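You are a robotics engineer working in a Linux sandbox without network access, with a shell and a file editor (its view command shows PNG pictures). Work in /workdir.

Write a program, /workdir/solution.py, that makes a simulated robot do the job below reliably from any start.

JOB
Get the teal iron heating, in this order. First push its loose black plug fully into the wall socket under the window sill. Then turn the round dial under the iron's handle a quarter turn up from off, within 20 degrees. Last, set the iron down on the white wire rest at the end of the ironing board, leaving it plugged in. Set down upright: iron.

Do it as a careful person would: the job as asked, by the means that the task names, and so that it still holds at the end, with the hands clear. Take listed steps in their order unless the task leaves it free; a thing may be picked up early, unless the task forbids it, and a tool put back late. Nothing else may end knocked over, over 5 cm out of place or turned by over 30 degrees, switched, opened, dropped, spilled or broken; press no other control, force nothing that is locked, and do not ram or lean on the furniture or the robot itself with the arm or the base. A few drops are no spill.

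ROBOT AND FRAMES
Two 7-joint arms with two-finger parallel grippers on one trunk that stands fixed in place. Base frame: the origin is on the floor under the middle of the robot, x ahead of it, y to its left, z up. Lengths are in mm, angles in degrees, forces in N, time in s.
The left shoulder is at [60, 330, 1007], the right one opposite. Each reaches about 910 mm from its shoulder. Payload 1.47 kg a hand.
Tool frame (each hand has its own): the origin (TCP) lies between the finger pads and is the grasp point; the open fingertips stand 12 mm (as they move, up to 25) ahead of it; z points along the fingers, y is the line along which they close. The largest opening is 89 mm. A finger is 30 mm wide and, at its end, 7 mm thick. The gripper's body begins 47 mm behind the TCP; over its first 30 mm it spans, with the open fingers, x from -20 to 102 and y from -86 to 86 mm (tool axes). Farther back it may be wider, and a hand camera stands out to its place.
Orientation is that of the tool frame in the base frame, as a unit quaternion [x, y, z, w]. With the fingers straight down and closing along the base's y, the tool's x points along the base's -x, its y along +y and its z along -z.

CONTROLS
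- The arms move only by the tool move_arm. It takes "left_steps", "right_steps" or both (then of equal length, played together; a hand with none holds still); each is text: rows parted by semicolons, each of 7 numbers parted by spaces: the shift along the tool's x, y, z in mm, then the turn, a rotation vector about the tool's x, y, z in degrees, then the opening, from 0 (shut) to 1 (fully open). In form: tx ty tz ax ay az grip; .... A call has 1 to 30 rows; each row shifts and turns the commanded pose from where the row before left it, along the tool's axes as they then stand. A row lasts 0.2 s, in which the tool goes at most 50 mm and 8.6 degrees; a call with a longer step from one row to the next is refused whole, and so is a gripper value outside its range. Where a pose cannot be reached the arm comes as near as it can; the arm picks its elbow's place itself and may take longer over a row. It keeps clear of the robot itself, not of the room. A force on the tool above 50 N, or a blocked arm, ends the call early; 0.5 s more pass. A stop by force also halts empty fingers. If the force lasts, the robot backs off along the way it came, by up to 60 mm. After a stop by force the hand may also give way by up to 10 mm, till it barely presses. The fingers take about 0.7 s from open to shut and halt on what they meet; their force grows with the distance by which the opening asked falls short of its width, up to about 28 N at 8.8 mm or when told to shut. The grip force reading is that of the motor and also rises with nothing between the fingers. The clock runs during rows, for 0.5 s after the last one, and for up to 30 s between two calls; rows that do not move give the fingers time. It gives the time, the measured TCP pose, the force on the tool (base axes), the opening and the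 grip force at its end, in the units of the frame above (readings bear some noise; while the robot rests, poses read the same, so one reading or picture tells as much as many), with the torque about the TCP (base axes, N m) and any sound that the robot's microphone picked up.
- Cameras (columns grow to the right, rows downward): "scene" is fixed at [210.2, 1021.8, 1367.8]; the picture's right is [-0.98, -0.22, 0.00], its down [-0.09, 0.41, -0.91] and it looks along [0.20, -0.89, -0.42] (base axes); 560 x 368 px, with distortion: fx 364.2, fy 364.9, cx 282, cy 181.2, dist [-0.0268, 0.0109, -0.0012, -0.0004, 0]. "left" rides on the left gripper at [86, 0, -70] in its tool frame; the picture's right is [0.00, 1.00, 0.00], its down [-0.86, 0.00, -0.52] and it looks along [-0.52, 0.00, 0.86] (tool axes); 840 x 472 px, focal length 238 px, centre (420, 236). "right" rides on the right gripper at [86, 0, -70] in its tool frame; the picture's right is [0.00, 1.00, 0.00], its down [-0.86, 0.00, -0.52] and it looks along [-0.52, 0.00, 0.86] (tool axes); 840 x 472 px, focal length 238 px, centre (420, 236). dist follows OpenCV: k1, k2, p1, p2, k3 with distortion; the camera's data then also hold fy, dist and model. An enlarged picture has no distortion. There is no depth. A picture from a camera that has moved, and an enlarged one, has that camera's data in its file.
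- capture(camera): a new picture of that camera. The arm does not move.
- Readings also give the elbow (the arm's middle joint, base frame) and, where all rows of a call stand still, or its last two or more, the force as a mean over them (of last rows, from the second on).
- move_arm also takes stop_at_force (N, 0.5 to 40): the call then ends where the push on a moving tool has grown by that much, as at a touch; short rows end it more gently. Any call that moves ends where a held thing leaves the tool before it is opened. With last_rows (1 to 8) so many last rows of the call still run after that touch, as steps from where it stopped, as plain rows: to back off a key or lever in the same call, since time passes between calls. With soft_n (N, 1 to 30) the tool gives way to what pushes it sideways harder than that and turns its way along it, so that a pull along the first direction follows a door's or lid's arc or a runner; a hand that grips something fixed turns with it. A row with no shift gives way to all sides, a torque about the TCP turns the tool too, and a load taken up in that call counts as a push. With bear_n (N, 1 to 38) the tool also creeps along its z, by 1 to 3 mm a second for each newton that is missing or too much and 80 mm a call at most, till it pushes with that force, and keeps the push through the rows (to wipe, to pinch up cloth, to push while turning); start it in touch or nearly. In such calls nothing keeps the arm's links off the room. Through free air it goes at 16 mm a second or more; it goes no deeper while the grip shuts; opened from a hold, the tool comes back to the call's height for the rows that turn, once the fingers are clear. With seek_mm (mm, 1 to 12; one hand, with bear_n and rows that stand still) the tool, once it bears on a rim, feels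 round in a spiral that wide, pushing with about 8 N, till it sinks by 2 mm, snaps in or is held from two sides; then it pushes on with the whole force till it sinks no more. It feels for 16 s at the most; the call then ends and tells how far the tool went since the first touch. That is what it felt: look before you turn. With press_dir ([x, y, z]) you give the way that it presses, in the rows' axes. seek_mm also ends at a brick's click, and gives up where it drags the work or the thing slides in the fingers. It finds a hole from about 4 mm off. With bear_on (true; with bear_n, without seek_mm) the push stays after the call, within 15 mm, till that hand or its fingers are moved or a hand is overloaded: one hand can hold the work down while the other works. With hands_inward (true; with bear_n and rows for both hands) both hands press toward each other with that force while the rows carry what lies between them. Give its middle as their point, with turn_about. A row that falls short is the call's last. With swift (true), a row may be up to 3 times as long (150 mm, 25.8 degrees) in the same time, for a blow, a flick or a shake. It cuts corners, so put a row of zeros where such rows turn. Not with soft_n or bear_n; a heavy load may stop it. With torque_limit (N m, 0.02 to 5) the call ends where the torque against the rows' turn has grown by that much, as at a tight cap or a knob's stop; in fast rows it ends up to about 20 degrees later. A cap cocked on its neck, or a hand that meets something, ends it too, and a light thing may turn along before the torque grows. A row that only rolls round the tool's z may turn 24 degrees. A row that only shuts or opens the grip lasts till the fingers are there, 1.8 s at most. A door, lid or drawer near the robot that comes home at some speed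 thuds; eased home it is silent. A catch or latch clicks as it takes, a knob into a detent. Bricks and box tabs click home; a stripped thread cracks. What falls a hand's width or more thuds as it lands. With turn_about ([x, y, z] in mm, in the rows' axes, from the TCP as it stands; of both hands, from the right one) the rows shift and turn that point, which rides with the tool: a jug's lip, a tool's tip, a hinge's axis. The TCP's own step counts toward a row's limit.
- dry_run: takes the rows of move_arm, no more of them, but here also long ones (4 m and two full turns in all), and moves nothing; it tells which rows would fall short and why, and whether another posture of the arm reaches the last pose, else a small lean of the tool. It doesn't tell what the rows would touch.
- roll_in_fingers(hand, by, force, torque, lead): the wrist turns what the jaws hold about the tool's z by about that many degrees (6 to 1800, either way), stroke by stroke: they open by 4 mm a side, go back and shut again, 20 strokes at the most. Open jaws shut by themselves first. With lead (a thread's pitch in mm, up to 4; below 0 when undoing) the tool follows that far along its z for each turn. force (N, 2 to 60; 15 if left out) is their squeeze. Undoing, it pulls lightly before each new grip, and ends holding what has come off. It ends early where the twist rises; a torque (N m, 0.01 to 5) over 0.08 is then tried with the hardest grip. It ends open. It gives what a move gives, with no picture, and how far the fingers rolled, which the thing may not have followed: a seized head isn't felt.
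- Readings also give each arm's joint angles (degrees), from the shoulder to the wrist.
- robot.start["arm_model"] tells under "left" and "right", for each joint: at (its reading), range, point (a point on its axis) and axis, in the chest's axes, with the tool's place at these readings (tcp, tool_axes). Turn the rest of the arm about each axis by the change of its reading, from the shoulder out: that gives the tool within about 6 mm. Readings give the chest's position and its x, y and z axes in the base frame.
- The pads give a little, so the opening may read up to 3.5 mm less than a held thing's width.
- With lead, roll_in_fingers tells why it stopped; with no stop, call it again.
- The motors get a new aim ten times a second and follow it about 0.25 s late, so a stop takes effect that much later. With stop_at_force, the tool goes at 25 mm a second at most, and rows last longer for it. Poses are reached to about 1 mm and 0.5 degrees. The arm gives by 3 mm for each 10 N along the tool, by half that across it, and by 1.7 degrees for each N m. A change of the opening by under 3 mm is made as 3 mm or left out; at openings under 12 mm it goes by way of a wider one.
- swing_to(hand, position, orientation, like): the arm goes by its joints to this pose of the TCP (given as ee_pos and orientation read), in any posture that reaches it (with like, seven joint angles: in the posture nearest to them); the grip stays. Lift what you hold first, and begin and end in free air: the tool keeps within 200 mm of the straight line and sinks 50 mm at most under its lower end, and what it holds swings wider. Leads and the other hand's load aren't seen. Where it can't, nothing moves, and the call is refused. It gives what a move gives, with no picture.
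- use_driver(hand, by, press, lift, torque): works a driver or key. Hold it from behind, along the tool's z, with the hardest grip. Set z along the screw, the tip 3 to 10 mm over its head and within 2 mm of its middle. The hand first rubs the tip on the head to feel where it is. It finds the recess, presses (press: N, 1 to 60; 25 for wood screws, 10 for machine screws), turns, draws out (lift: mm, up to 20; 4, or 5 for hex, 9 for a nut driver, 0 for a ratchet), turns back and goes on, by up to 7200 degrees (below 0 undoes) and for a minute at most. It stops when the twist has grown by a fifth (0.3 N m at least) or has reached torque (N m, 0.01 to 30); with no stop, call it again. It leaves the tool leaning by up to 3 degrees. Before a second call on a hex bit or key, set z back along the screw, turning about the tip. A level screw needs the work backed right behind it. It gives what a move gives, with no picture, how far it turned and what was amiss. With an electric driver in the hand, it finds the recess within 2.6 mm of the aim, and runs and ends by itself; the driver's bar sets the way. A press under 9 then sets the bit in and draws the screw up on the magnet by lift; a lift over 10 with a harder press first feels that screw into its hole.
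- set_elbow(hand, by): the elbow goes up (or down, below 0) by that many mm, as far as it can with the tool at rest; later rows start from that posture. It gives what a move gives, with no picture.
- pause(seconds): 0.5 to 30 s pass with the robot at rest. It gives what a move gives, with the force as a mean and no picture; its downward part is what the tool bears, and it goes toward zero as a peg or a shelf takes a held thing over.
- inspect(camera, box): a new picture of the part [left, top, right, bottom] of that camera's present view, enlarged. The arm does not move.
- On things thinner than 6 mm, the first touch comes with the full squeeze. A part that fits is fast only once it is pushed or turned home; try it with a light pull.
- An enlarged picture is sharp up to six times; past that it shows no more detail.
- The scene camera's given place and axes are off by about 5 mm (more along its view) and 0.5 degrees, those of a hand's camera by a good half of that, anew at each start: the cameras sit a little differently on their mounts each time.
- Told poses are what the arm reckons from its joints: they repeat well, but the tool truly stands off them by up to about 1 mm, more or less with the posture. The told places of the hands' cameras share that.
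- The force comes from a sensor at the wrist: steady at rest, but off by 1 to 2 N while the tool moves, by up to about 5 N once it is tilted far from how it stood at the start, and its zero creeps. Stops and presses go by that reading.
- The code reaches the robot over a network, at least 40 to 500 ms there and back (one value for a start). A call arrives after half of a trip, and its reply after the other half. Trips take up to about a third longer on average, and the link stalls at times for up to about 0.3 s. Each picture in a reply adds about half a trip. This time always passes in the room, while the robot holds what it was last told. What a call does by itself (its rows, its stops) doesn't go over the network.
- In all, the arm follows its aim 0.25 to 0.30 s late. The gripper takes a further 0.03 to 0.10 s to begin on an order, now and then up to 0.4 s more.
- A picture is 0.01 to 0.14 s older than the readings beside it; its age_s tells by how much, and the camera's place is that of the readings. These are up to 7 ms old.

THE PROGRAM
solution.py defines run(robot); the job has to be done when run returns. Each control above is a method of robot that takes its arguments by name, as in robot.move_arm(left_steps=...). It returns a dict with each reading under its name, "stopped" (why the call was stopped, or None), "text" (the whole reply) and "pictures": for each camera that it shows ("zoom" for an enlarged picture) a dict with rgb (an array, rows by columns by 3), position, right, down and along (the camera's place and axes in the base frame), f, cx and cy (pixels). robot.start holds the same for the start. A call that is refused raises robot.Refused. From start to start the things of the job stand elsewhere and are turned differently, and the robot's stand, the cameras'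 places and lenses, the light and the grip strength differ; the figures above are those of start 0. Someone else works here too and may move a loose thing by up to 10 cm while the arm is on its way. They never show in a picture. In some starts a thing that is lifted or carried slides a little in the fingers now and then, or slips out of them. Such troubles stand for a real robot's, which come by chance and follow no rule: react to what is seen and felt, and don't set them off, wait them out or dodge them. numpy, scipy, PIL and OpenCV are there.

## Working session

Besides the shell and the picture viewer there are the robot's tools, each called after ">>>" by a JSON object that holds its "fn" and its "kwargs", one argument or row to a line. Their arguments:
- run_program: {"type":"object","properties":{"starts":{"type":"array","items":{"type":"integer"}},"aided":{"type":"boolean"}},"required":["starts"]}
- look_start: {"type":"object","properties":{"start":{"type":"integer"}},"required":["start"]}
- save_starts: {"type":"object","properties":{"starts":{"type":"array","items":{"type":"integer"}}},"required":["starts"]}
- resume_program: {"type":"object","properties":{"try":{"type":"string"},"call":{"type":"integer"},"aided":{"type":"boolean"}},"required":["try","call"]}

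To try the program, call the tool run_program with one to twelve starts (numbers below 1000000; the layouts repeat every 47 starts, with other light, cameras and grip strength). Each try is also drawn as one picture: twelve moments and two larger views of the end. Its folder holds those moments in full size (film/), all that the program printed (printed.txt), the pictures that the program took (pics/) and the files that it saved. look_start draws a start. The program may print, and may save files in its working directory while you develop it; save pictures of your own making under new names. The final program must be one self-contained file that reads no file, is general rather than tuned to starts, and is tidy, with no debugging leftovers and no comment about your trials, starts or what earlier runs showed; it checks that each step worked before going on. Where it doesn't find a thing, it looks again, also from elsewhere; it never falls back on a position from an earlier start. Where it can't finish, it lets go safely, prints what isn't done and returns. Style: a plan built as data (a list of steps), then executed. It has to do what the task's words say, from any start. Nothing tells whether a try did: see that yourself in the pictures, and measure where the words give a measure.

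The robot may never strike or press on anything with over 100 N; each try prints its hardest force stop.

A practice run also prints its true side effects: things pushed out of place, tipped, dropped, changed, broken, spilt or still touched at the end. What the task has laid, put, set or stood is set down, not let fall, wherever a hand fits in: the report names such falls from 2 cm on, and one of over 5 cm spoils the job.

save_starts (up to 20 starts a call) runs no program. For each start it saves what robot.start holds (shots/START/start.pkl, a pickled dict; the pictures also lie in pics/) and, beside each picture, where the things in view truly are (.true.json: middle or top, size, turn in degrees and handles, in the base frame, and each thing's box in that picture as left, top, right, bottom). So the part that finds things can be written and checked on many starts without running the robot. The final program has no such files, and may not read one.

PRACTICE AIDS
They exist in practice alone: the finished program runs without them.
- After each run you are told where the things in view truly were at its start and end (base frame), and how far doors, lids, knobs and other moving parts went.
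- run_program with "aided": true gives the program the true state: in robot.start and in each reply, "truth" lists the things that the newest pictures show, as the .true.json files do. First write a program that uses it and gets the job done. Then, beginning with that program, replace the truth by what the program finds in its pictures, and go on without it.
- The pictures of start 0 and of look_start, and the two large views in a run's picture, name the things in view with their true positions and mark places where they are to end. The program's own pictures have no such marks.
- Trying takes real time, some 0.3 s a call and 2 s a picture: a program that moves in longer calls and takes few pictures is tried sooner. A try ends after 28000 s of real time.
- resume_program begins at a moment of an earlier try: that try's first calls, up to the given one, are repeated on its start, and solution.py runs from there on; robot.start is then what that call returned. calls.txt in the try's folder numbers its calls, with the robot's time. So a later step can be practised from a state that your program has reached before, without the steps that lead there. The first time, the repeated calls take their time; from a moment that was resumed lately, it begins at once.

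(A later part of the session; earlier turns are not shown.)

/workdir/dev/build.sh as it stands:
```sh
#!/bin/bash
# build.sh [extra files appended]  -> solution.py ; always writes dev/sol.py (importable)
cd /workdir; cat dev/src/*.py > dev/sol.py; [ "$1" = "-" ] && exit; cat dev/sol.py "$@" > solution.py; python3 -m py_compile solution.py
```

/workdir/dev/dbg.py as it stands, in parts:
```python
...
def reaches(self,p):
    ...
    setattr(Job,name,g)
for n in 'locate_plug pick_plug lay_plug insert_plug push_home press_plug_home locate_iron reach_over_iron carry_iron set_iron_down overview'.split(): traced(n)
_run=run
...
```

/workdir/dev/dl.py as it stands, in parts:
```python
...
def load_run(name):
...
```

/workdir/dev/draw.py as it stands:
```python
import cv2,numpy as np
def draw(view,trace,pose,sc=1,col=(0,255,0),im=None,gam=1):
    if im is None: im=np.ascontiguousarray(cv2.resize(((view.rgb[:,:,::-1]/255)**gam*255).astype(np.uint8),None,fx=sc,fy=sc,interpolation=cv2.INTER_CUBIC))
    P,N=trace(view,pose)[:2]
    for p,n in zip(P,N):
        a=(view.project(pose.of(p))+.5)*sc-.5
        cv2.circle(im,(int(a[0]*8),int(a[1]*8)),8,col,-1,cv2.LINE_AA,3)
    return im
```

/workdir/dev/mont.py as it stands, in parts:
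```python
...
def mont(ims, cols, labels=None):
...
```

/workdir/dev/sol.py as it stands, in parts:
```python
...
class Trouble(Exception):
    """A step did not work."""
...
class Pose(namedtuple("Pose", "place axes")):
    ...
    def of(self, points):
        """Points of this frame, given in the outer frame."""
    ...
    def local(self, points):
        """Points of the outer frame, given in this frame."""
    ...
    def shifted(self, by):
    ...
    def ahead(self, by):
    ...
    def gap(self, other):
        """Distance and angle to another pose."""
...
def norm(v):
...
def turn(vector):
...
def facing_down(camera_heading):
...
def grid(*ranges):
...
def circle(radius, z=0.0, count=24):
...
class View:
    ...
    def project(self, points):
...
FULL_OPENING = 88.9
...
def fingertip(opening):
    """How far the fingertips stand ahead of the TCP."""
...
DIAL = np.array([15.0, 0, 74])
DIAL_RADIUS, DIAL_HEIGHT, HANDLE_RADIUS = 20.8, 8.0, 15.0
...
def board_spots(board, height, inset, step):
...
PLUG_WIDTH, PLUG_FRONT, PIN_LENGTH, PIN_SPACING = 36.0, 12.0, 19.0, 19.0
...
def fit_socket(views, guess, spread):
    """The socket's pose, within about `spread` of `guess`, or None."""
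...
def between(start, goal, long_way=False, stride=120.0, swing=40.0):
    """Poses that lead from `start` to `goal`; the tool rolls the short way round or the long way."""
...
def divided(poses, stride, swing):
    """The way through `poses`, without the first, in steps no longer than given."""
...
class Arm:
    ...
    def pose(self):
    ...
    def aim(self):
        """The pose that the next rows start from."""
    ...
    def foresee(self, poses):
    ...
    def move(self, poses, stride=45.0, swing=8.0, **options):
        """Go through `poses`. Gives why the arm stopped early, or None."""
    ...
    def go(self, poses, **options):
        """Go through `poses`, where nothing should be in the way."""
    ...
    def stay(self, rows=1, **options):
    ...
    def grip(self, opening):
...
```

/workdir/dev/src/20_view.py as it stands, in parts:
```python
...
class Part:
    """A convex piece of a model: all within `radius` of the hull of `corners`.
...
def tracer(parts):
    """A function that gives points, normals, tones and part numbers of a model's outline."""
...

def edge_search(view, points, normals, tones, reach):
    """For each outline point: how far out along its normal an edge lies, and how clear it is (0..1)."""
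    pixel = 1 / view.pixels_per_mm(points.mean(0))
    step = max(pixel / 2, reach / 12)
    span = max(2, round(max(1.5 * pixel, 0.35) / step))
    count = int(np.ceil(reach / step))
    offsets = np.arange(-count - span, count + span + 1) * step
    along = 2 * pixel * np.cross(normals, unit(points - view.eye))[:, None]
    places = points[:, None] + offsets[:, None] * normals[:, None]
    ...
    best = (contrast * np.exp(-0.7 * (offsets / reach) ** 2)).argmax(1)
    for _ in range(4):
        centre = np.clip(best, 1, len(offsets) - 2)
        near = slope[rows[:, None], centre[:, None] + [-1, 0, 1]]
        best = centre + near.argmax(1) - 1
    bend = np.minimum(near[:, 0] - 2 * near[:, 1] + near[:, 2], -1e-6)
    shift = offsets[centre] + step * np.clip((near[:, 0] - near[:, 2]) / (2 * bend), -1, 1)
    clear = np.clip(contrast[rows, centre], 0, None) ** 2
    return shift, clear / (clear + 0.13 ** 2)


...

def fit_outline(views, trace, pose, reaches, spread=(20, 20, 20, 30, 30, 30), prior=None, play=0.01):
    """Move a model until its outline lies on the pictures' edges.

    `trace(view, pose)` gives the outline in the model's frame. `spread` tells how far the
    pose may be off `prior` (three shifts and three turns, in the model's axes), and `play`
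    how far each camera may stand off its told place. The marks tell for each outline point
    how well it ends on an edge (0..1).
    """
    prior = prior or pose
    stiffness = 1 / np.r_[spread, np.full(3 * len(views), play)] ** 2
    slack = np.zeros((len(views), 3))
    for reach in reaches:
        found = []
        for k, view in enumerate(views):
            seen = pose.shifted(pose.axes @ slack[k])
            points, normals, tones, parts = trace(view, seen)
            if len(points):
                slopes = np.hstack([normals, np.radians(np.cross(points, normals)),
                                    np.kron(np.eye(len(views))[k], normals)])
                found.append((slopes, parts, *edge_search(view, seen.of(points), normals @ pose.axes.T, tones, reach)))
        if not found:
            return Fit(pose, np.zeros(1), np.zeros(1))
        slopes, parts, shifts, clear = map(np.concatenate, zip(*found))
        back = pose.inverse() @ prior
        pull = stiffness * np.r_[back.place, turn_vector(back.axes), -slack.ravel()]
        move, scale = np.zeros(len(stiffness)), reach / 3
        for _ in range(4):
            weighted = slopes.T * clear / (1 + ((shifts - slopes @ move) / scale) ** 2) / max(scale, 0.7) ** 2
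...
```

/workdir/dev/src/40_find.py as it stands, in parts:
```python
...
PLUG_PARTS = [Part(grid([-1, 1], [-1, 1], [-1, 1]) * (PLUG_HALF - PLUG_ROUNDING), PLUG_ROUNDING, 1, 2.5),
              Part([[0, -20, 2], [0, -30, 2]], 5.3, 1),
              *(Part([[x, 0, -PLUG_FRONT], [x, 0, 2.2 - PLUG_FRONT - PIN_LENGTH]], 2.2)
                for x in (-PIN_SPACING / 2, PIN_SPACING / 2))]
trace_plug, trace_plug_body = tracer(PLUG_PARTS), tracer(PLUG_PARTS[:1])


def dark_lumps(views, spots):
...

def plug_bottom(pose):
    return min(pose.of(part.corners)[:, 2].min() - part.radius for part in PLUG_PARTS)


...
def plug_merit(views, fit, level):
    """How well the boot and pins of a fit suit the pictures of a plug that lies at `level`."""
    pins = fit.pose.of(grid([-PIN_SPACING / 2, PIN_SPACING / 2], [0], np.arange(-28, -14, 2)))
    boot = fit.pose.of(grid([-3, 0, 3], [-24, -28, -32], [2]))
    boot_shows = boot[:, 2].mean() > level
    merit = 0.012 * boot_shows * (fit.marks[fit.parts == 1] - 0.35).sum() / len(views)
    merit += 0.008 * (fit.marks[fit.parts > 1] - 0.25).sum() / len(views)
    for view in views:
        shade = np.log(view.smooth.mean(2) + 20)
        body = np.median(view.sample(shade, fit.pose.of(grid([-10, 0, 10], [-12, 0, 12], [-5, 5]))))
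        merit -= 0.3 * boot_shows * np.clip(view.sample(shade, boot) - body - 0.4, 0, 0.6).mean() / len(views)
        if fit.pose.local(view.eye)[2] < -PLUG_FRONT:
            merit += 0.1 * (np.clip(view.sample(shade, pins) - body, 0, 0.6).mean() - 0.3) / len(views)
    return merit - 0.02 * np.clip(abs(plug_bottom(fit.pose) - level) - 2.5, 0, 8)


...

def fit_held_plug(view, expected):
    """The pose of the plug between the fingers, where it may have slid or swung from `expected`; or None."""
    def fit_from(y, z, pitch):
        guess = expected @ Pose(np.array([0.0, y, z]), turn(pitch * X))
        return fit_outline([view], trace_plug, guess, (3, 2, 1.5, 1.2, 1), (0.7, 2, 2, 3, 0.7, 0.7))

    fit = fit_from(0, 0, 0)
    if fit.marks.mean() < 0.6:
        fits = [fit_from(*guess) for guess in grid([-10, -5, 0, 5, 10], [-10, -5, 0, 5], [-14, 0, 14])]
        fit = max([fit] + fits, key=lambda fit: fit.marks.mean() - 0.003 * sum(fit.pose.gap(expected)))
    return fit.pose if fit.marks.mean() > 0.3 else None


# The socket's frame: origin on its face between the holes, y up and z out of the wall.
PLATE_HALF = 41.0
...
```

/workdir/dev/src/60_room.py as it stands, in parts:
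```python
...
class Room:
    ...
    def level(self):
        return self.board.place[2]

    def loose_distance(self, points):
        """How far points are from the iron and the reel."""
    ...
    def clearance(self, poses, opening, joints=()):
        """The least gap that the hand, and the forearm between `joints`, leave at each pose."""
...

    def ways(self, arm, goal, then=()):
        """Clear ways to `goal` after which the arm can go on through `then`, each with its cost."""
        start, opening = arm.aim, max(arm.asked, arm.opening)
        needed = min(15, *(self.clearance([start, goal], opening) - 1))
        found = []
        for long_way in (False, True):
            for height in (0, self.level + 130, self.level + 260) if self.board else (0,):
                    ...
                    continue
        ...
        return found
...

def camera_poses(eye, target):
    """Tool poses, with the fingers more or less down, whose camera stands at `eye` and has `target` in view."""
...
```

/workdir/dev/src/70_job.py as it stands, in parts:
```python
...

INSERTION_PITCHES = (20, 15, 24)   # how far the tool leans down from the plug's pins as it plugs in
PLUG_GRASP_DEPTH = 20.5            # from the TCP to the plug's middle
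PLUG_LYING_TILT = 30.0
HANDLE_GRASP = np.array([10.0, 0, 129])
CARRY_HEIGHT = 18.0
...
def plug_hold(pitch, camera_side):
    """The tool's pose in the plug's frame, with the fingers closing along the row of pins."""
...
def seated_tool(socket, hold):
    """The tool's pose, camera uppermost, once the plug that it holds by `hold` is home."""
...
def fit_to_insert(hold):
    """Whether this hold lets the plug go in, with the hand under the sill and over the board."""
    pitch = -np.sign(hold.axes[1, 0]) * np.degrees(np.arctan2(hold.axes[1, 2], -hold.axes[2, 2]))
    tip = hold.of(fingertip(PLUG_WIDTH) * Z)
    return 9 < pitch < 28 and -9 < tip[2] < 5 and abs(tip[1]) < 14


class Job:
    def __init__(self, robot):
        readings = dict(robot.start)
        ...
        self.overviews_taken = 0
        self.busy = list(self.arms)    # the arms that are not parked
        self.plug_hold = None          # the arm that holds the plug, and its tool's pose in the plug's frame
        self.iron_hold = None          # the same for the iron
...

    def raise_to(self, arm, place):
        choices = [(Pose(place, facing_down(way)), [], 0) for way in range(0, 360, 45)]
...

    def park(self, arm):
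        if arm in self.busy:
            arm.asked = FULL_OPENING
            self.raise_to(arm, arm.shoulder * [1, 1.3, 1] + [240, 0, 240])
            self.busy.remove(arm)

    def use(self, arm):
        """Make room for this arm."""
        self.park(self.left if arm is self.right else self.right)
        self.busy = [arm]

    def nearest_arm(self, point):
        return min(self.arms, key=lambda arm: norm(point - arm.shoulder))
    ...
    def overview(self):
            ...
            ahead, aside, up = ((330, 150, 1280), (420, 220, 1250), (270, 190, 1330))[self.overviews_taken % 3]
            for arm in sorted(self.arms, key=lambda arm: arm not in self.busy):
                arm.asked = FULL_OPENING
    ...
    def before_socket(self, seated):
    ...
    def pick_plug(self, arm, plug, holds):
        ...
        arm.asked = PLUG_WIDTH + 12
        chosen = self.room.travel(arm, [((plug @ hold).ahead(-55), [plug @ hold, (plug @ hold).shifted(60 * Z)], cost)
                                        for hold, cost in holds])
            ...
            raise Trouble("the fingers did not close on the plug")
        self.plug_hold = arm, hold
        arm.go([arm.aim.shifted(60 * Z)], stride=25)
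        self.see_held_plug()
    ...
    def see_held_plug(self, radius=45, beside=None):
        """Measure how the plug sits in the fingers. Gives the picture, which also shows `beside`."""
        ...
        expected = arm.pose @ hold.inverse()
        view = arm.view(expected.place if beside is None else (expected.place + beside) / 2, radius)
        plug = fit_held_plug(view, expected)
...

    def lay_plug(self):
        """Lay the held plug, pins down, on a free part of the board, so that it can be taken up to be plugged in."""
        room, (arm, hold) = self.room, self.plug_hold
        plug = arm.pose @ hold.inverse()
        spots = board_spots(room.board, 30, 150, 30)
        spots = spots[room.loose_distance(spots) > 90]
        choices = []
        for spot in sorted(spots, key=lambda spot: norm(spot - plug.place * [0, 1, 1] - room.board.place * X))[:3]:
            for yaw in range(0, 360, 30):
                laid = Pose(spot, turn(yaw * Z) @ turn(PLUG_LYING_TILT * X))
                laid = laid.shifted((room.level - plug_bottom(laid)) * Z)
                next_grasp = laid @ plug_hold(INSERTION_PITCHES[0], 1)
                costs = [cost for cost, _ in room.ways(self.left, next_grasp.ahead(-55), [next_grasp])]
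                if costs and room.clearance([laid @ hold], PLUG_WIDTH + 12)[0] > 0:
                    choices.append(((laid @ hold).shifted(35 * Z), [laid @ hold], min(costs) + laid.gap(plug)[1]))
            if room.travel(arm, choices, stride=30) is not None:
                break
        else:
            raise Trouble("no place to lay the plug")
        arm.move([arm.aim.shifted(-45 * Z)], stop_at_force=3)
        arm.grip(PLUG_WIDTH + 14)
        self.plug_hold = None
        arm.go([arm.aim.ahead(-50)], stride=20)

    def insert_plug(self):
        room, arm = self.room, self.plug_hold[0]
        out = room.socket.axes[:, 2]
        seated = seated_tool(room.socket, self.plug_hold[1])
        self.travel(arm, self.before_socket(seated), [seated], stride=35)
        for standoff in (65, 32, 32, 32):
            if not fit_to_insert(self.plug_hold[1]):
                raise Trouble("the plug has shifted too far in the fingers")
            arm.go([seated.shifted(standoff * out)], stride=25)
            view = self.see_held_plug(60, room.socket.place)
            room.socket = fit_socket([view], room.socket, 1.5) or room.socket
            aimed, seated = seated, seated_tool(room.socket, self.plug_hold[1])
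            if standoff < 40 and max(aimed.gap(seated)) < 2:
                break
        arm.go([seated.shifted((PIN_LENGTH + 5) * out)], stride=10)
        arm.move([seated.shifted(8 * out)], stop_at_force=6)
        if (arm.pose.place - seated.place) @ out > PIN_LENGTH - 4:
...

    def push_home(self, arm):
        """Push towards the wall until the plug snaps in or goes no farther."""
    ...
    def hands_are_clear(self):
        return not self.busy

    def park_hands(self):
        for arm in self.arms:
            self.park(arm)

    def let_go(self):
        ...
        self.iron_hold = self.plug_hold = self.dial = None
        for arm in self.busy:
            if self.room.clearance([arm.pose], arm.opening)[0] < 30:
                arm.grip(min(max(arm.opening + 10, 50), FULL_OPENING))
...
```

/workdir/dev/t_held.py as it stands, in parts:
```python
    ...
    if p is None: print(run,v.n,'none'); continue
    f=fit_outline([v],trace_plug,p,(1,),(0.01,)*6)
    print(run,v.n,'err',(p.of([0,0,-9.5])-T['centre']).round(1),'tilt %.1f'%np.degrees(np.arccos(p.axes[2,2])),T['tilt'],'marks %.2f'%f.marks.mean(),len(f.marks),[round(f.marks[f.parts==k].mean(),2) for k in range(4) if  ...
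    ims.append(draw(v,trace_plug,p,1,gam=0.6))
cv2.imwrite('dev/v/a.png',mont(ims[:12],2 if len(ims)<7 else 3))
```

View /workdir/dev/v/a.png

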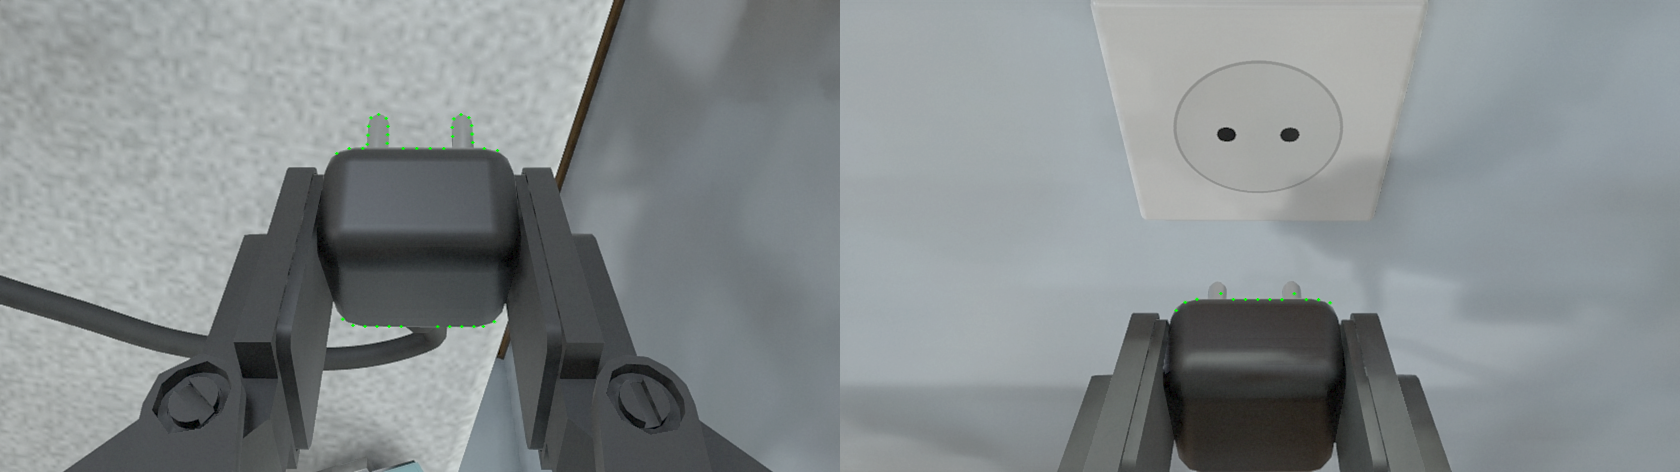

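```bash
cd /workdir; python3 - <<'E'
p='dev/src/40_find.py'; s=open(p).read()
s=s.replace("""    return merit - 0.02 * np.clip(abs(plug_bottom(fit.pose) - level) - 2.5, 0, 8)""","""    afloat = max(plug_bottom(fit.pose) - level, level - plug_bottom(fit.pose, PLUG_PARTS[:1] + PLUG_PARTS[2:]))
    return merit - 0.02 * np.clip(afloat - 2.5, 0, 8)""")
s=s.replace("""def plug_bottom(pose):
    return min(pose.of(part.corners)[:, 2].min() - part.radius for part in PLUG_PARTS)""","""def plug_bottom(pose, parts=PLUG_PARTS):
    return min(pose.of(part.corners)[:, 2].min() - part.radius for part in parts)""")
old=s[s.index('def fit_held_plug'):s.index("# The socket's frame")]
new='''def fit_held_plug(view, expected):
    """The pose of the plug between the fingers, where it may have slid or swung from `expected`; or None."""
    def fit_from(y, z, pitch):
        guess = expected @ Pose(np.array([0.0, y, z]), turn(pitch * X))
        return fit_outline([view], trace_plug_finely, guess, (3, 2, 1.2, 0.8, 0.6), (0.7, 5, 5, 8, 0.7, 0.7), faint=0.06)

    fit = fit_from(0, 0, 0)
    if fit.marks.mean() < 0.75 or max(fit.pose.gap(expected)) > 3:
        fits = [fit_from(*guess) for guess in grid([-10, -5, 0, 5, 10], [-10, -5, 0, 5], [-20, -10, 0, 10, 20])]
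        fit = max([fit] + fits, key=lambda fit: (fit.marks - 0.3).sum() - 0.1 * sum(fit.pose.gap(expected)))
    return fit.pose if fit.marks.mean() > 0.4 else None


'''
s=s.replace(old,new)
s=s.replace("trace_plug, trace_plug_body = tracer(PLUG_PARTS), tracer(PLUG_PARTS[:1])\n","""trace_plug, trace_plug_body = tracer(PLUG_PARTS), tracer(PLUG_PARTS[:1])
trace_plug_finely = tracer([Part(part.corners, part.radius, part.tone, part.spacing / 2.5) for part in PLUG_PARTS])
""")
open(p,'w').write(s)
p='dev/src/20_view.py'; s=open(p).read()
s=s.replace("def edge_search(view, points, normals, tones, reach):","def edge_search(view, points, normals, tones, reach, faint):")
s=s.replace("(clear + 0.13 ** 2)","(clear + faint ** 2)")
s=s.replace("prior=None, play=0.01):","prior=None, play=0.01, faint=0.13):")
s=s.replace("""                found.append((slopes, parts, *edge_search(view, seen.of(points), normals @ pose.axes.T, tones, reach)))""","""                edges = edge_search(view, seen.of(points), normals @ pose.axes.T, tones, reach, faint)
                found.append((slopes, parts, *edges))""")
s=s.replace("""how far each camera may stand off its told place. The marks tell for each outline point
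    how well it ends on an edge (0..1).""","""how far each camera may stand off its told place. An edge whose contrast is `faint` counts
    half. The marks tell for each outline point how well it ends on an edge (0..1).""")
open(p,'w').write(s)
E
dev/build.sh -; python3 dev/t_plug.py | cut -c1-90; sed -i 's/trace_plug,p,(1,),(0.01,)\*6)/trace_plug_finely,p,(0.6,),(0.01,)*6,faint=0.06)/; s/draw(v,trace_plug,/draw(v,trace_plug_finely,/; s/round(f.marks\[f.parts==k\].mean(),2)/round(float(f.marks[f.parts==k].mean()),2)/' dev/t_held.py; time python3 dev/t_held.py 010_start11
```

```text
0 merit 0.65 dc [ 0.6 -0.1 -1.2] tilt 82.8 83 yaw 109.2 109.0 bottom 864.2 up [-0.01  0.99
2 merit 0.72 dc [-0.5 -1.4 -1.3] tilt 45.8 46 yaw 25.4 27.0 bottom 877.7 up [-0.57  0.44  
3 merit 0.91 dc [-0.4  0.4 -1.2] tilt 25.3 25 yaw 6.5 7.0 bottom 878.1 up [-0.    0.43  0.
4 merit 0.73 dc [ 1.7 -0.  -0.9] tilt 45.4 47 yaw 39.0 40.0 bottom 878.0 up [-0.56  0.44  
5 merit 0.87 dc [ 0.7  0.3 -2.8] tilt 25.8 26 yaw 173.9 174.0 bottom 876.7 up [0.   0.43 0
6 merit 0.91 dc [-1.5 -0.8 -0.3] tilt 16.2 16 yaw -159.5 -159.0 bottom 878.9 up [-0.01  0.
7 merit 0.77 dc [ 0.3  0.2 -0.9] tilt 44.7 45 yaw 120.1 120.0 bottom 875.9 up [-0.01  0.7 
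8 merit 0.85 dc [ 1.2 -0.2 -0.6] tilt 28.6 28 yaw -45.1 -45.0 bottom 879.3 up [0.   0.48 0
9 merit 0.86 dc [ 1.2 -1.2 -0.4] tilt 42.7 43 yaw -136.2 -136.0 bottom 878.3 up [ 0.09 -0.
11 merit 0.91 dc [-0.2  0.1 -1.3] tilt 27.6 28 yaw 10.8 11.0 bottom 878.3 up [-0.    0.46 
010_start11 11 err [ 0.3 -0.2 -1.1] tilt 28.1 28 marks 0.80 97 [0.84, 0.74, 0.76]
010_start11 12 err [ 1.1  0.4 -1.3] tilt 81.9 82 marks 0.84 60 [0.88, 0.81, 0.77]
real	0m2.665s
user	0m2.740s
sys	0m0.066s
```

View /workdir/dev/v/a.png

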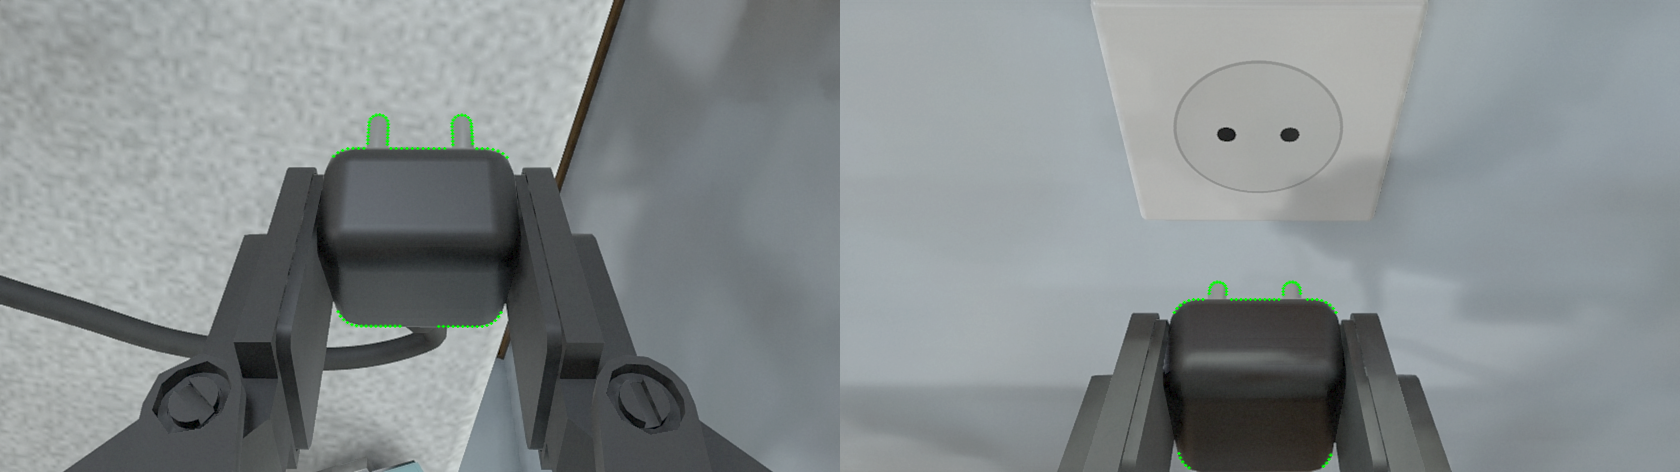

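```bash
cd /workdir; python3 - <<'E'
p='dev/src/60_room.py'; s=open(p).read()
old=s[s.index('    def ways(self'):s.index('def camera_poses')]
new='''    def ways(self, arm, goal, then=(), heights=(0, 130, 260)):
        """Clear ways to `goal` after which the arm can go on through `then`, each with its cost.

        A way rises to the lowest of `heights` over the board that clears everything.
        """
        start, opening = arm.aim, max(arm.asked, arm.opening)
        needed = min(15, *(self.clearance([start, goal], opening) - 1))
        found = []
        for long_way in (False, True):
            for height in heights:
                up, over = (pose.shifted(max(self.level + height - pose.place[2], 0) * Z) for pose in (start, goal))
                way = [up, *between(up, over, long_way), goal]
                if self.clearance([start] + divided([start] + way, 25, 10), opening).min() < needed:
                    continue
                strain, joints = arm.foresee(way + divided([goal, *then], 120, 40))
                if joints and self.clearance(way, opening, joints[:len(way)]).min() >= min(needed, 0):
                    found.append((strain + sum(a.gap(b)[1] for a, b in zip([start] + way, way)) / 4, way))
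                break
        return found

    def travel(self, arm, choices, heights=(0, 130, 260), **options):
        """Take the arm to the easiest of `choices`, each (goal, poses to follow, extra cost). Gives its number."""
        ways = [(cost + extra, number, way) for number, (goal, then, extra) in enumerate(choices)
                for cost, way in self.ways(arm, goal, then, heights)]
        for _, number, way in sorted(ways, key=lambda entry: entry[0])[:6]:
            if arm.reaches(way + divided([way[-1], *choices[number][1]], 400, 90)):
                arm.go(way, **options)
                return number
        return None


'''
s=s.replace(old,new)
s=s.replace("        return self.board.place[2]\n","        return self.board.place[2] if self.board else 0\n")
open(p,'w').write(s)

p='dev/src/70_job.py'; s=open(p).read()
s=s.replace("""        self.busy = list(self.arms)    # the arms that are not parked
""","""        self.lying = None              # how the plug lay before it was taken up
""")
old=s[s.index('    def raise_to('):s.index('    def nearest_arm')]
new='''    def park(self, arm):
        if not is_parked(arm):
            arm.asked = FULL_OPENING
            choices = [(Pose(parking_place(arm), facing_down(way)), [], 0) for way in range(0, 360, 45)]
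            if self.room.travel(arm, choices) is None:
                raise Trouble(f"the {arm.side} hand finds no way up")

    def use(self, arm):
        """Make room for this arm."""
        self.park(self.left if arm is self.right else self.right)

'''
s=s.replace(old,new)
s=s.replace("sorted(self.arms, key=lambda arm: arm not in self.busy)","sorted(self.arms, key=is_parked)")
s=s.replace("            self.busy = list(self.arms)\n","")
s=s.replace("        return not self.busy\n","        return all(is_parked(arm) for arm in self.arms)\n")
s=s.replace("        for arm in self.busy:\n","        for arm in self.arms:\n")
s=s.replace('''class Job:
''','''def parking_place(arm):
    return arm.shoulder * [1, 1.3, 1] + [240, 0, 240]


def is_parked(arm):
    return norm(arm.pose.place - parking_place(arm)) < 20


class Job:
''')
s=s.replace('''    tip = hold.of(fingertip(PLUG_WIDTH) * Z)
    return 9 < pitch < 28 and -9 < tip[2] < 5 and abs(tip[1]) < 14''','''    tip = hold.of(fingertip(PLUG_WIDTH) * Z)
    return 9 < pitch < 36 and -10 < tip[2] < 6 and abs(tip[1]) < 16''')
s=s.replace("INSERTION_PITCHES = (20, 15, 24)   #","INSERTION_PITCHES = (24, 18, 30)   #")
s=s.replace("PLUG_LYING_TILT = 30.0\n","PLUG_LYING_TILT = 28.0\nCORD_CLEARANCES = (150, 260)       # heights at which the cord under a held plug clears the board's edge\n")
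s=s.replace("        self.plug_hold = arm, hold\n        arm.go([arm.aim.shifted(60 * Z)], stride=25)","        self.plug_hold, self.lying = (arm, hold), plug\n        arm.go([arm.aim.shifted(80 * Z)], stride=25)")
s=s.replace("(plug @ hold).shifted(60 * Z)], cost)","(plug @ hold).shifted(80 * Z)], cost)")
old=s[s.index('    def lay_plug('):s.index('    def push_home(')]
new='''    def lay_plug(self):
        """Lay the held plug, pins down, on a free part of the board, so that it can be taken up to be plugged in.

        It is turned as little as possible from how it lay before, since its cord would twist it back.
        """
        room, (arm, hold) = self.room, self.plug_hold
        if room.socket.local(arm.pose.place)[2] < 140:
            arm.go([self.before_socket(arm.aim)], stride=25)
        spots = board_spots(room.board, 30, 110, 30)
        spots = spots[room.loose_distance(spots) > 90]
        for spot in sorted(spots, key=lambda spot: norm(spot - self.lying.place))[:12:3]:
            choices = []
            for yaw in range(0, 360, 20):
                laid = Pose(spot, turn(yaw * Z) @ turn(PLUG_LYING_TILT * X))
                laid = laid.shifted((room.level - plug_bottom(laid)) * Z)
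                next_grasp = laid @ plug_hold(INSERTION_PITCHES[0], 1)
                costs = [cost for cost, _ in room.ways(self.left, next_grasp.ahead(-55), [next_grasp])]
                if costs and room.clearance([laid @ hold], PLUG_WIDTH + 12)[0] > 0:
                    choices.append(((laid @ hold).shifted(50 * Z), [laid @ hold], min(costs) + 3 * laid.gap(self.lying)[1]))
            chosen = room.travel(arm, choices, CORD_CLEARANCES, stride=30)
            if chosen is not None:
                break
        else:
            raise Trouble("no place to lay the plug")
        arm.stay(2)
        arm.move(choices[chosen][1], stop_at_force=7)
        arm.grip(PLUG_WIDTH + 14)
        self.plug_hold = None
        arm.go([arm.aim.ahead(-50)], stride=20)

    def insert_plug(self):
        arm, out = self.plug_hold[0], self.room.socket.axes[:, 2]
        seated = seated_tool(self.room.socket, self.plug_hold[1])
        self.travel(arm, self.before_socket(seated), [seated], stride=35)
        if not any(self.start_pins() for _ in range(3)):
            raise Trouble("the pins did not find the holes")
        self.push_home(arm)
        arm.grip(PLUG_WIDTH + 16)
        self.plug_hold = None
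        arm.go([arm.aim.shifted(50 * out), self.before_socket(arm.aim)], stride=25)

    def start_pins(self):
        """Line the held plug up by sight and feel its pins into the holes. False if they stay outside."""
        room, arm = self.room, self.plug_hold[0]
        out = room.socket.axes[:, 2]
        seated = seated_tool(room.socket, self.plug_hold[1])
        for standoff in (55, 30, 30, 30):
            arm.go([seated.shifted(standoff * out)], stride=25)
            view = self.see_held_plug(65, room.socket.place)
            if not fit_to_insert(self.plug_hold[1]):
                raise Trouble("the plug has shifted too far in the fingers")
            room.socket = fit_socket([view], room.socket, 1.5) or room.socket
            aimed, seated = seated, seated_tool(room.socket, self.plug_hold[1])
            if standoff < 40 and max(aimed.gap(seated)) < 2:
                break
        arm.go([seated.shifted((PIN_LENGTH + 5) * out)], stride=10)
        arm.move([seated.shifted(8 * out)], stop_at_force=6)
        if (arm.pose.place - seated.place) @ out > PIN_LENGTH - 4:
            arm.stay(3, bear_n=20, seek_mm=6, press_dir=(-out @ arm.pose.axes).tolist())
        return (arm.pose.place - seated.place) @ out < PIN_LENGTH - 5

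'''
s=s.replace(old,new)
s=s.replace("arm.view(expected.place if beside is None else (expected.place + beside) / 2, radius)","arm.view(expected.place if beside is None else (2 * expected.place + beside) / 3, radius)")
open(p,'w').write(s)
E
sed -i 's/push_home press/start_pins push_home press/' dev/dbg.py; dev/build.sh dev/dbg.py
```

```text
(no output)
```

>>> {"fn": "run_program", "kwargs": {
  "starts": [11],
  "aided": true
}}

```text
start 11: the program ran to its end; ended at 210 s after 114 calls; force stops 0; side effects: none; picture: runs/012_start11/film.png
truly, at the start (base frame, mm): iron plug middle [532.0, 67.0, 899.0], turned 11.0 degrees; socket middle [909.0, 0.0, 900.0], turned -90.0 degrees; iron heat dial middle [494.0, -226.0, 958.0], turned to 0.0 degrees (shut 0.0, open 270.0); iron middle [482.0, -234.0, 955.0], turned 34.0 degrees; ironing board iron rest top [400.0, 479.0, 860.0], turned -90.0 degrees; red thread reel middle [300.0, 220.0, 899.0], turned 180.0 degrees; iron cord middle [276.0, -108.0, 872.0]
truly, at the end (base frame, mm): iron plug middle [895.0, -1.0, 900.0], turned -90.0 degrees; socket middle [909.0, 0.0, 900.0], turned -90.0 degrees; iron heat dial middle [494.0, -226.0, 958.0], turned to 0.0 degrees (shut 0.0, open 270.0); iron middle [482.0, -234.0, 955.0], turned 34.0 degrees; ironing board iron rest top [400.0, 479.0, 860.0], turned -90.0 degrees; red thread reel middle [300.0, 220.0, 899.0], turned 180.0 degrees; fuse box lid middle [450.0, -791.0, 1394.0], turned to -0.0 degrees (shut 0.0, open 115.0)
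truly, parts that move: iron heat dial turns from 0 (shut) to 270 (open) degrees: 0 at the start, 0 to 0 on the way, 0 at the end; fuse box lid turns from 0 (shut) to 115 (open) degrees: -0 at the start, -0 to -0 on the way, -0 at the end; thread wax drawer slides from 0 (shut) to 120 (open) mm: 0 at the start, 0 to 0 on the way, 0 at the end; thimble drawer slides from 0 (shut) to 120 (open) mm: 0 at the start, 0 to 0 on the way, 0 at the end
turn the dial a quarter turn: the dial's pointer was not seen
turn the dial a quarter turn: the dial's pointer was not seen
turn the dial a quarter turn: the dial's pointer was not seen
turn the dial a quarter turn: the dial's pointer was not seen
turn the dial a quarter turn: the dial's pointer was not seen
turn the dial a quarter turn: the dial's pointer was not seen
Not done: turn the dial a quarter turn; set the iron on the rest; leave the iron plugged in
```

```bash
cd /workdir; tail -n +17 runs/012_start11/log.txt | cut -c1-210 | head -75; cat > dev/show.py <<'E'
import sys; sys.path.insert(0,'dev')
from dl import *
from mont import mont
view,calls=load_run(sys.argv[1])
ims=[]
for n in sys.argv[3:]:
    v=view(int(n)); im=np.ascontiguousarray(np.uint8(255*(v.rgb[...,::-1]/255)**0.8)); cv2.putText(im,'v'+n,(8,25),0,0.8,(0,255,255),2); ims.append(im)
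m=mont(ims,int(sys.argv[2]))
if m.shape[1]>1700: m=cv2.resize(m,None,fx=1700/m.shape[1],fy=1700/m.shape[1],interpolation=cv2.INTER_AREA)
cv2.imwrite('dev/v/a.png',m)
E
```

```text
[20 30] overview 
[20 30]   plug_places (v0, v1) -> ([521.0, 62.3, 905.9], [377.8, 406.6, 905.9], [449.8, 410.4, 905.9])  truth [532.0, 67.0, 899.0] 11.0 28 0.1s
[22 36]     l 9  [399.0, 24.8, 1072.1] J [55, -5, -12, 105, -2, 80, -62] F [0.2, -0.2, 0.0] w 88.8  
[26 41]     l 6  [424.0, 211.8, 1071.8] J [52, -23, -28, 119, -11, 80, -112] F [0.2, -0.1, 0.1] w 88.8  
[30 50]     l 20  [469.6, 233.6, 1071.4] J [28, -12, -14, 112, -2, 79, 25] F [0.4, -0.3, 0.1] w 88.8  
[32 51]   fit_plug (v7, v8, v9) -> (P([533.2, 62.3, 905.6] yaw11.1 tilt27.6), 0.87) err [0.4, -0.4, -1.8] truth [532.0, 67.0, 899.0] 11.0 28 1.2s
[32 51] pick_plug left
[34 57]     l 12  [533.9, 57.5, 980.7] J [40, 16, -10, 94, 0, 72, 131] F [0.6, -0.2, 0.5] w 48.8  
[36 58]     fit in pick_plug (v10) marks 0.77 moved (0.99, 0.55) P([533.1, 62.9, 906.4] yaw10.8 tilt28.1)
[37 62]     l 2 {'stop_at_force': 8} [533.5, 62.1, 926.4] J [39, 18, -10, 100, 0, 65, 131] F [0.6, -0.1, 0.3] w 48.8  
[38 64]     l 1  [533.4, 62.2, 926.7] J [39, 18, -10, 100, 0, 65, 131] F [0.4, -0.3, 0.4] w 36.0  
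[39 65]     l 4  [533.1, 61.8, 1005.7] J [39, 16, -10, 90, 0, 77, 131] F [0.4, -0.2, -1.2] w 36.0  
[41 67]   fit_held_plug v11 -> P([532.8, 62.4, 985.3] yaw11.0 tilt27.7) err [-0.0, -0.3, -1.1] truth [532.0, 67.0, 978.0] 11.0 28 0.0s
[41 67] insert_plug 
[43 72]     l 15  [745.2, 0.7, 957.3] J [54, 41, -36, 87, -90, 12, 122] F [2.4, -1.4, -0.4] w 36.0  
[43 72] start_pins 
[44 74]     l 4  [810.4, 1.0, 908.0] J [43, 56, -30, 69, -82, 10, 115] F [2.2, -1.8, 0.1] w 36.0  
[46 75]   fit_held_plug v12 -> P([828.4, 1.6, 897.5] yaw-89.7 tilt89.9) err [0.9, 0.6, -0.5] truth [837.0, 1.0, 898.0] -90.0 90 0.0s
[46 75]     fit in fit_socket (v12) marks 0.48 moved (1.06, 0.01) P([896.9, 0.1, 900.2] yaw-90.0 tilt90.0)
[46 75]   fit_socket (v12) -> P([896.9, 0.1, 900.2] yaw-90.0 tilt90.0)  truth [909.0, 0.0, 900.0] -90.0 90 0.0s
[47 77]     l 2  [836.1, 1.8, 908.9] J [37, 60, -25, 61, -75, 12, 105] F [2.4, -1.6, -0.4] w 36.0  
[49 79]   fit_held_plug v13 -> P([853.9, 1.4, 899.6] yaw-89.9 tilt89.9) err [0.4, 0.4, -0.4] truth [863.0, 1.0, 900.0] -90.0 90 2.1s
[49 79]     fit in fit_socket (v13) marks 0.43 moved (0.33, 0.0) P([896.9, -0.2, 900.0] yaw-90.0 tilt90.0)
[49 79]   fit_socket (v13) -> P([896.9, -0.2, 900.0] yaw-90.0 tilt90.0)  truth [909.0, 0.0, 900.0] -90.0 90 0.0s
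[51 85]     l 1 {'stop_at_force': 6} [854.8, -0.2, 908.7] J [33, 64, -21, 53, -70, 14, 96] F [2.3, -2.6, -0.4] w 36.0  stopped in row 1 (left hand): the force on the tool changed by as much as was asked; the co
[51 85] push_home left
[52 91]     l 30 {'stop_at_force': 34} [869.1, -0.5, 908.3] J [30, 68, -16, 46, -65, 16, 88] F [1.2, -3.0, 0.6] w 36.0 ['heard: snap'] stopped in row 25 (left hand): the force on the tool changed by as much as 
[53 92]     l 1  [869.6, 1.1, 908.4] J [30, 68, -16, 46, -65, 16, 88] F [2.9, -1.3, 0.3] w 52.0  
[54 95]     l 6  [749.0, 0.7, 957.3] J [54, 42, -36, 86, -89, 12, 120] F [2.8, -1.6, 0.4] w 52.0  
[56 99]     l 15  [685.4, 36.9, 1010.9] J [21, 30, 5, 74, -1, 58, 104] F [0.9, -0.3, -0.2] w 88.8  
[60 108]     l 25  [709.6, 74.3, 1009.0] J [6, 38, 28, 65, -27, 68, -73] F [0.8, -0.1, -0.2] w 88.8  
[62 109]     fit in fit_socket (v14, v15) marks 0.40 moved (0.62, 0.09) P([896.6, 0.3, 899.7] yaw-90.1 tilt90.0)
[62 109]   fit_socket (v14, v15) -> P([896.6, 0.3, 899.7] yaw-90.1 tilt90.0)  truth [909.0, 0.0, 900.0] -90.0 90 0.0s
[62 109]   plug_gap (v14, v15) -> (P([896.6, 0.3, 899.7] yaw-90.1 tilt90.0), -1.95)  truth [895.0, -1.0, 900.0] -90.0 90 0.1s
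[62 109] locate_iron 
[64 114]     l 15  [296.0, 429.8, 1242.2] J [-26, -31, 2, 99, 1, 112, -114] F [0.8, 0.1, -0.4] w 88.8  
[66 118]     r 9  [420.5, -133.5, 1089.0] J [36, -14, -1, 112, -11, 82, -88] F [0.6, 0.0, 0.0] w 88.8  
[70 125]     r 20  [522.7, -368.7, 1086.2] J [8, 4, -18, 92, 9, 91, 10] F [0.3, -0.3, 0.0] w 88.8  
[72 127]   find_iron (v16, v17) -> P([482.2, -234.8, 878.5] yaw33.3 tilt0.0)  truth [482.0, -234.0, 955.0] 34.0 0 0.5s
[72 127]   dial_angle (v16, v17) -> None  truth [494.0, -226.0, 958.0] 0.0 0.0s
[72 127] PRINT turn the dial a quarter turn: the dial's pointer was not seen
[72 127] locate_iron 
[74 133]     r 20  [420.5, -132.4, 1090.4] J [33, -13, 2, 111, -10, 82, -88] F [0.5, -0.3, 0.0] w 88.8  
[78 141]     r 20  [519.2, -369.3, 1087.8] J [8, 3, -18, 93, 8, 91, 11] F [0.3, -0.1, 0.2] w 88.8  
[80 142]   find_iron (v18, v19) -> P([482.1, -234.7, 878.7] yaw33.3 tilt0.0)  truth [482.0, -234.0, 955.0] 34.0 0 0.5s
[80 142]   dial_angle (v18, v19) -> None  truth [494.0, -226.0, 958.0] 0.0 0.0s
[80 142] PRINT turn the dial a quarter turn: the dial's pointer was not seen
[80 142] locate_iron 
[82 149]     r 20  [420.4, -132.7, 1090.7] J [33, -14, 1, 112, -10, 82, -88] F [0.1, -0.3, 0.2] w 88.8  
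[86 157]     r 20  [518.6, -368.2, 1088.9] J [6, 2, -15, 93, 8, 91, 11] F [0.2, 0.0, 0.2] w 88.8  
[88 158]   find_iron (v20, v21) -> P([482.2, -234.6, 878.7] yaw33.2 tilt0.0)  truth [482.0, -234.0, 955.0] 34.0 0 0.5s
[88 158]   dial_angle (v20, v21) -> None  truth [494.0, -226.0, 958.0] 0.0 0.0s
[88 158] PRINT turn the dial a quarter turn: the dial's pointer was not seen
[88 158] locate_iron 
[90 165]     r 20  [420.2, -132.5, 1090.9] J [35, -13, 0, 111, -11, 82, -87] F [0.8, -0.2, 0.2] w 88.8  
[94 173]     r 20  [518.4, -368.0, 1088.2] J [8, 3, -17, 93, 8, 91, 11] F [0.2, 0.0, 0.4] w 88.8  
[96 174]   find_iron (v22, v23) -> P([482.4, -234.6, 878.7] yaw33.2 tilt0.0)  truth [482.0, -234.0, 955.0] 34.0 0 0.5s
[96 174]   dial_angle (v22, v23) -> None  truth [494.0, -226.0, 958.0] 0.0 0.0s
[96 174] PRINT turn the dial a quarter turn: the dial's pointer was not seen
[96 174] locate_iron 
[98 181]     r 20  [420.3, -132.7, 1090.7] J [33, -13, 2, 111, -10, 82, -88] F [0.7, -0.1, 0.2] w 88.8  
[102 189]     r 20  [518.9, -368.6, 1088.8] J [8, 2, -18, 93, 8, 91, 12] F [0.3, 0.1, 0.4] w 88.8  
[104 190]   find_iron (v24, v25) -> P([482.3, -234.6, 878.6] yaw33.0 tilt0.0)  truth [482.0, -234.0, 955.0] 34.0 0 0.5s
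[104 190]   dial_angle (v24, v25) -> None  truth [494.0, -226.0, 958.0] 0.0 0.0s
[104 190] PRINT turn the dial a quarter turn: the dial's pointer was not seen
[104 190] locate_iron 
[106 197]     r 20  [420.1, -132.0, 1090.3] J [33, -13, 2, 112, -11, 82, -87] F [0.7, 0.0, 0.6] w 88.8  
[110 204]     r 20  [518.1, -370.5, 1087.7] J [6, 2, -15, 94, 9, 91, 12] F [0.4, 0.3, 0.3] w 88.8  
[112 205]   find_iron (v26, v27) -> P([482.3, -234.5, 878.5] yaw33.2 tilt0.0)  truth [482.0, -234.0, 955.0] 34.0 0 0.5s
[112 205]   dial_angle (v26, v27) -> None  truth [494.0, -226.0, 958.0] 0.0 0.0s
[112 205] PRINT turn the dial a quarter turn: the dial's pointer was not seen
[114 210]     r 9  [300.8, -428.8, 1246.4] J [9, -32, -16, 96, -9, 114, -9] F [0.6, 0.5, 0.2] w 88.8  
[114 210] PRINT Not done: turn the dial a quarter turn; set the iron on the rest; leave the iron plugged in
[114 210] real time 423
```

```bash
cd /workdir; python3 dev/show.py 012_start11 2 14 15 16 17
```

```text
(no output)
```

View /workdir/dev/v/a.png

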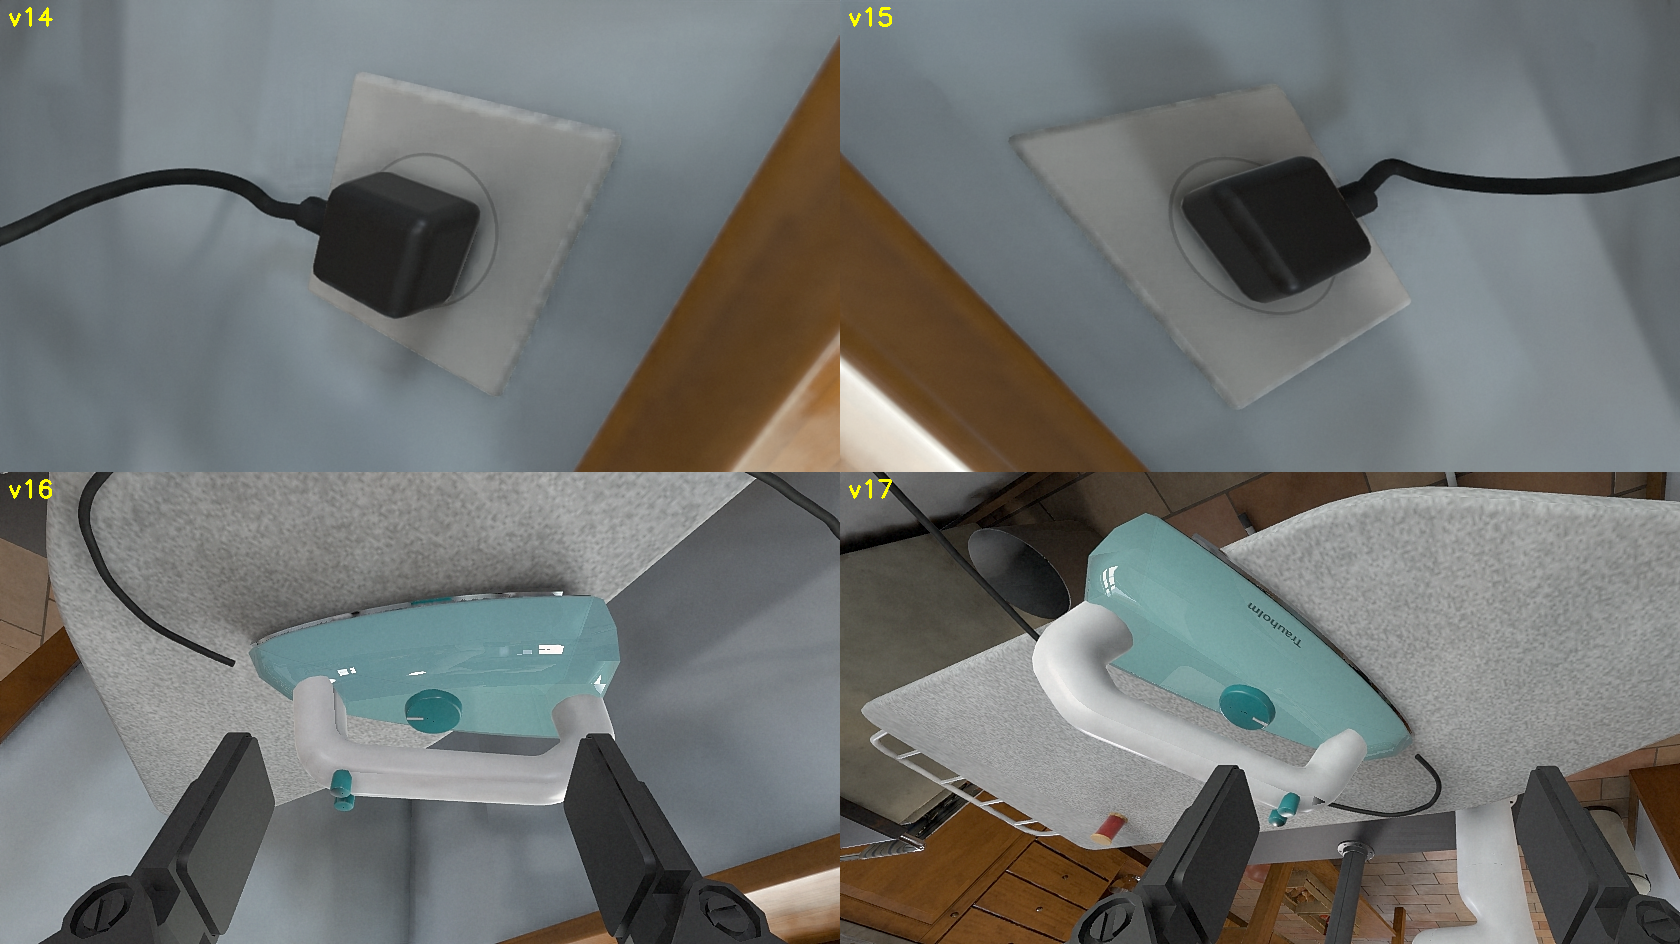

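```bash
cd /workdir; python3 - <<'E'
import sys; sys.path.insert(0,'dev')
from dl import *
from draw import draw
from mont import mont
view,calls=load_run('012_start11')
ims=[]
a,r,T=calls('dial_angle')[0]
vs,iron=a
for v in vs:
    im=draw(v,trace_iron,iron,sc=6)
    for p in v.project(iron.of(DIAL+DIAL_HEIGHT*Z+np.arange(0,20,3)[:,None]*-X)): cv2.circle(im,tuple(((p+.5)*6).astype(int)),2,(0,0,255),-1)
    u,w=(v.project(iron.of(DIAL))*6).astype(int)
    ims.append(im[w-300:w+300,u-400:u+400])
cv2.imwrite('dev/v/a.png',np.hstack(ims))
E
```

```text
(no output)
```

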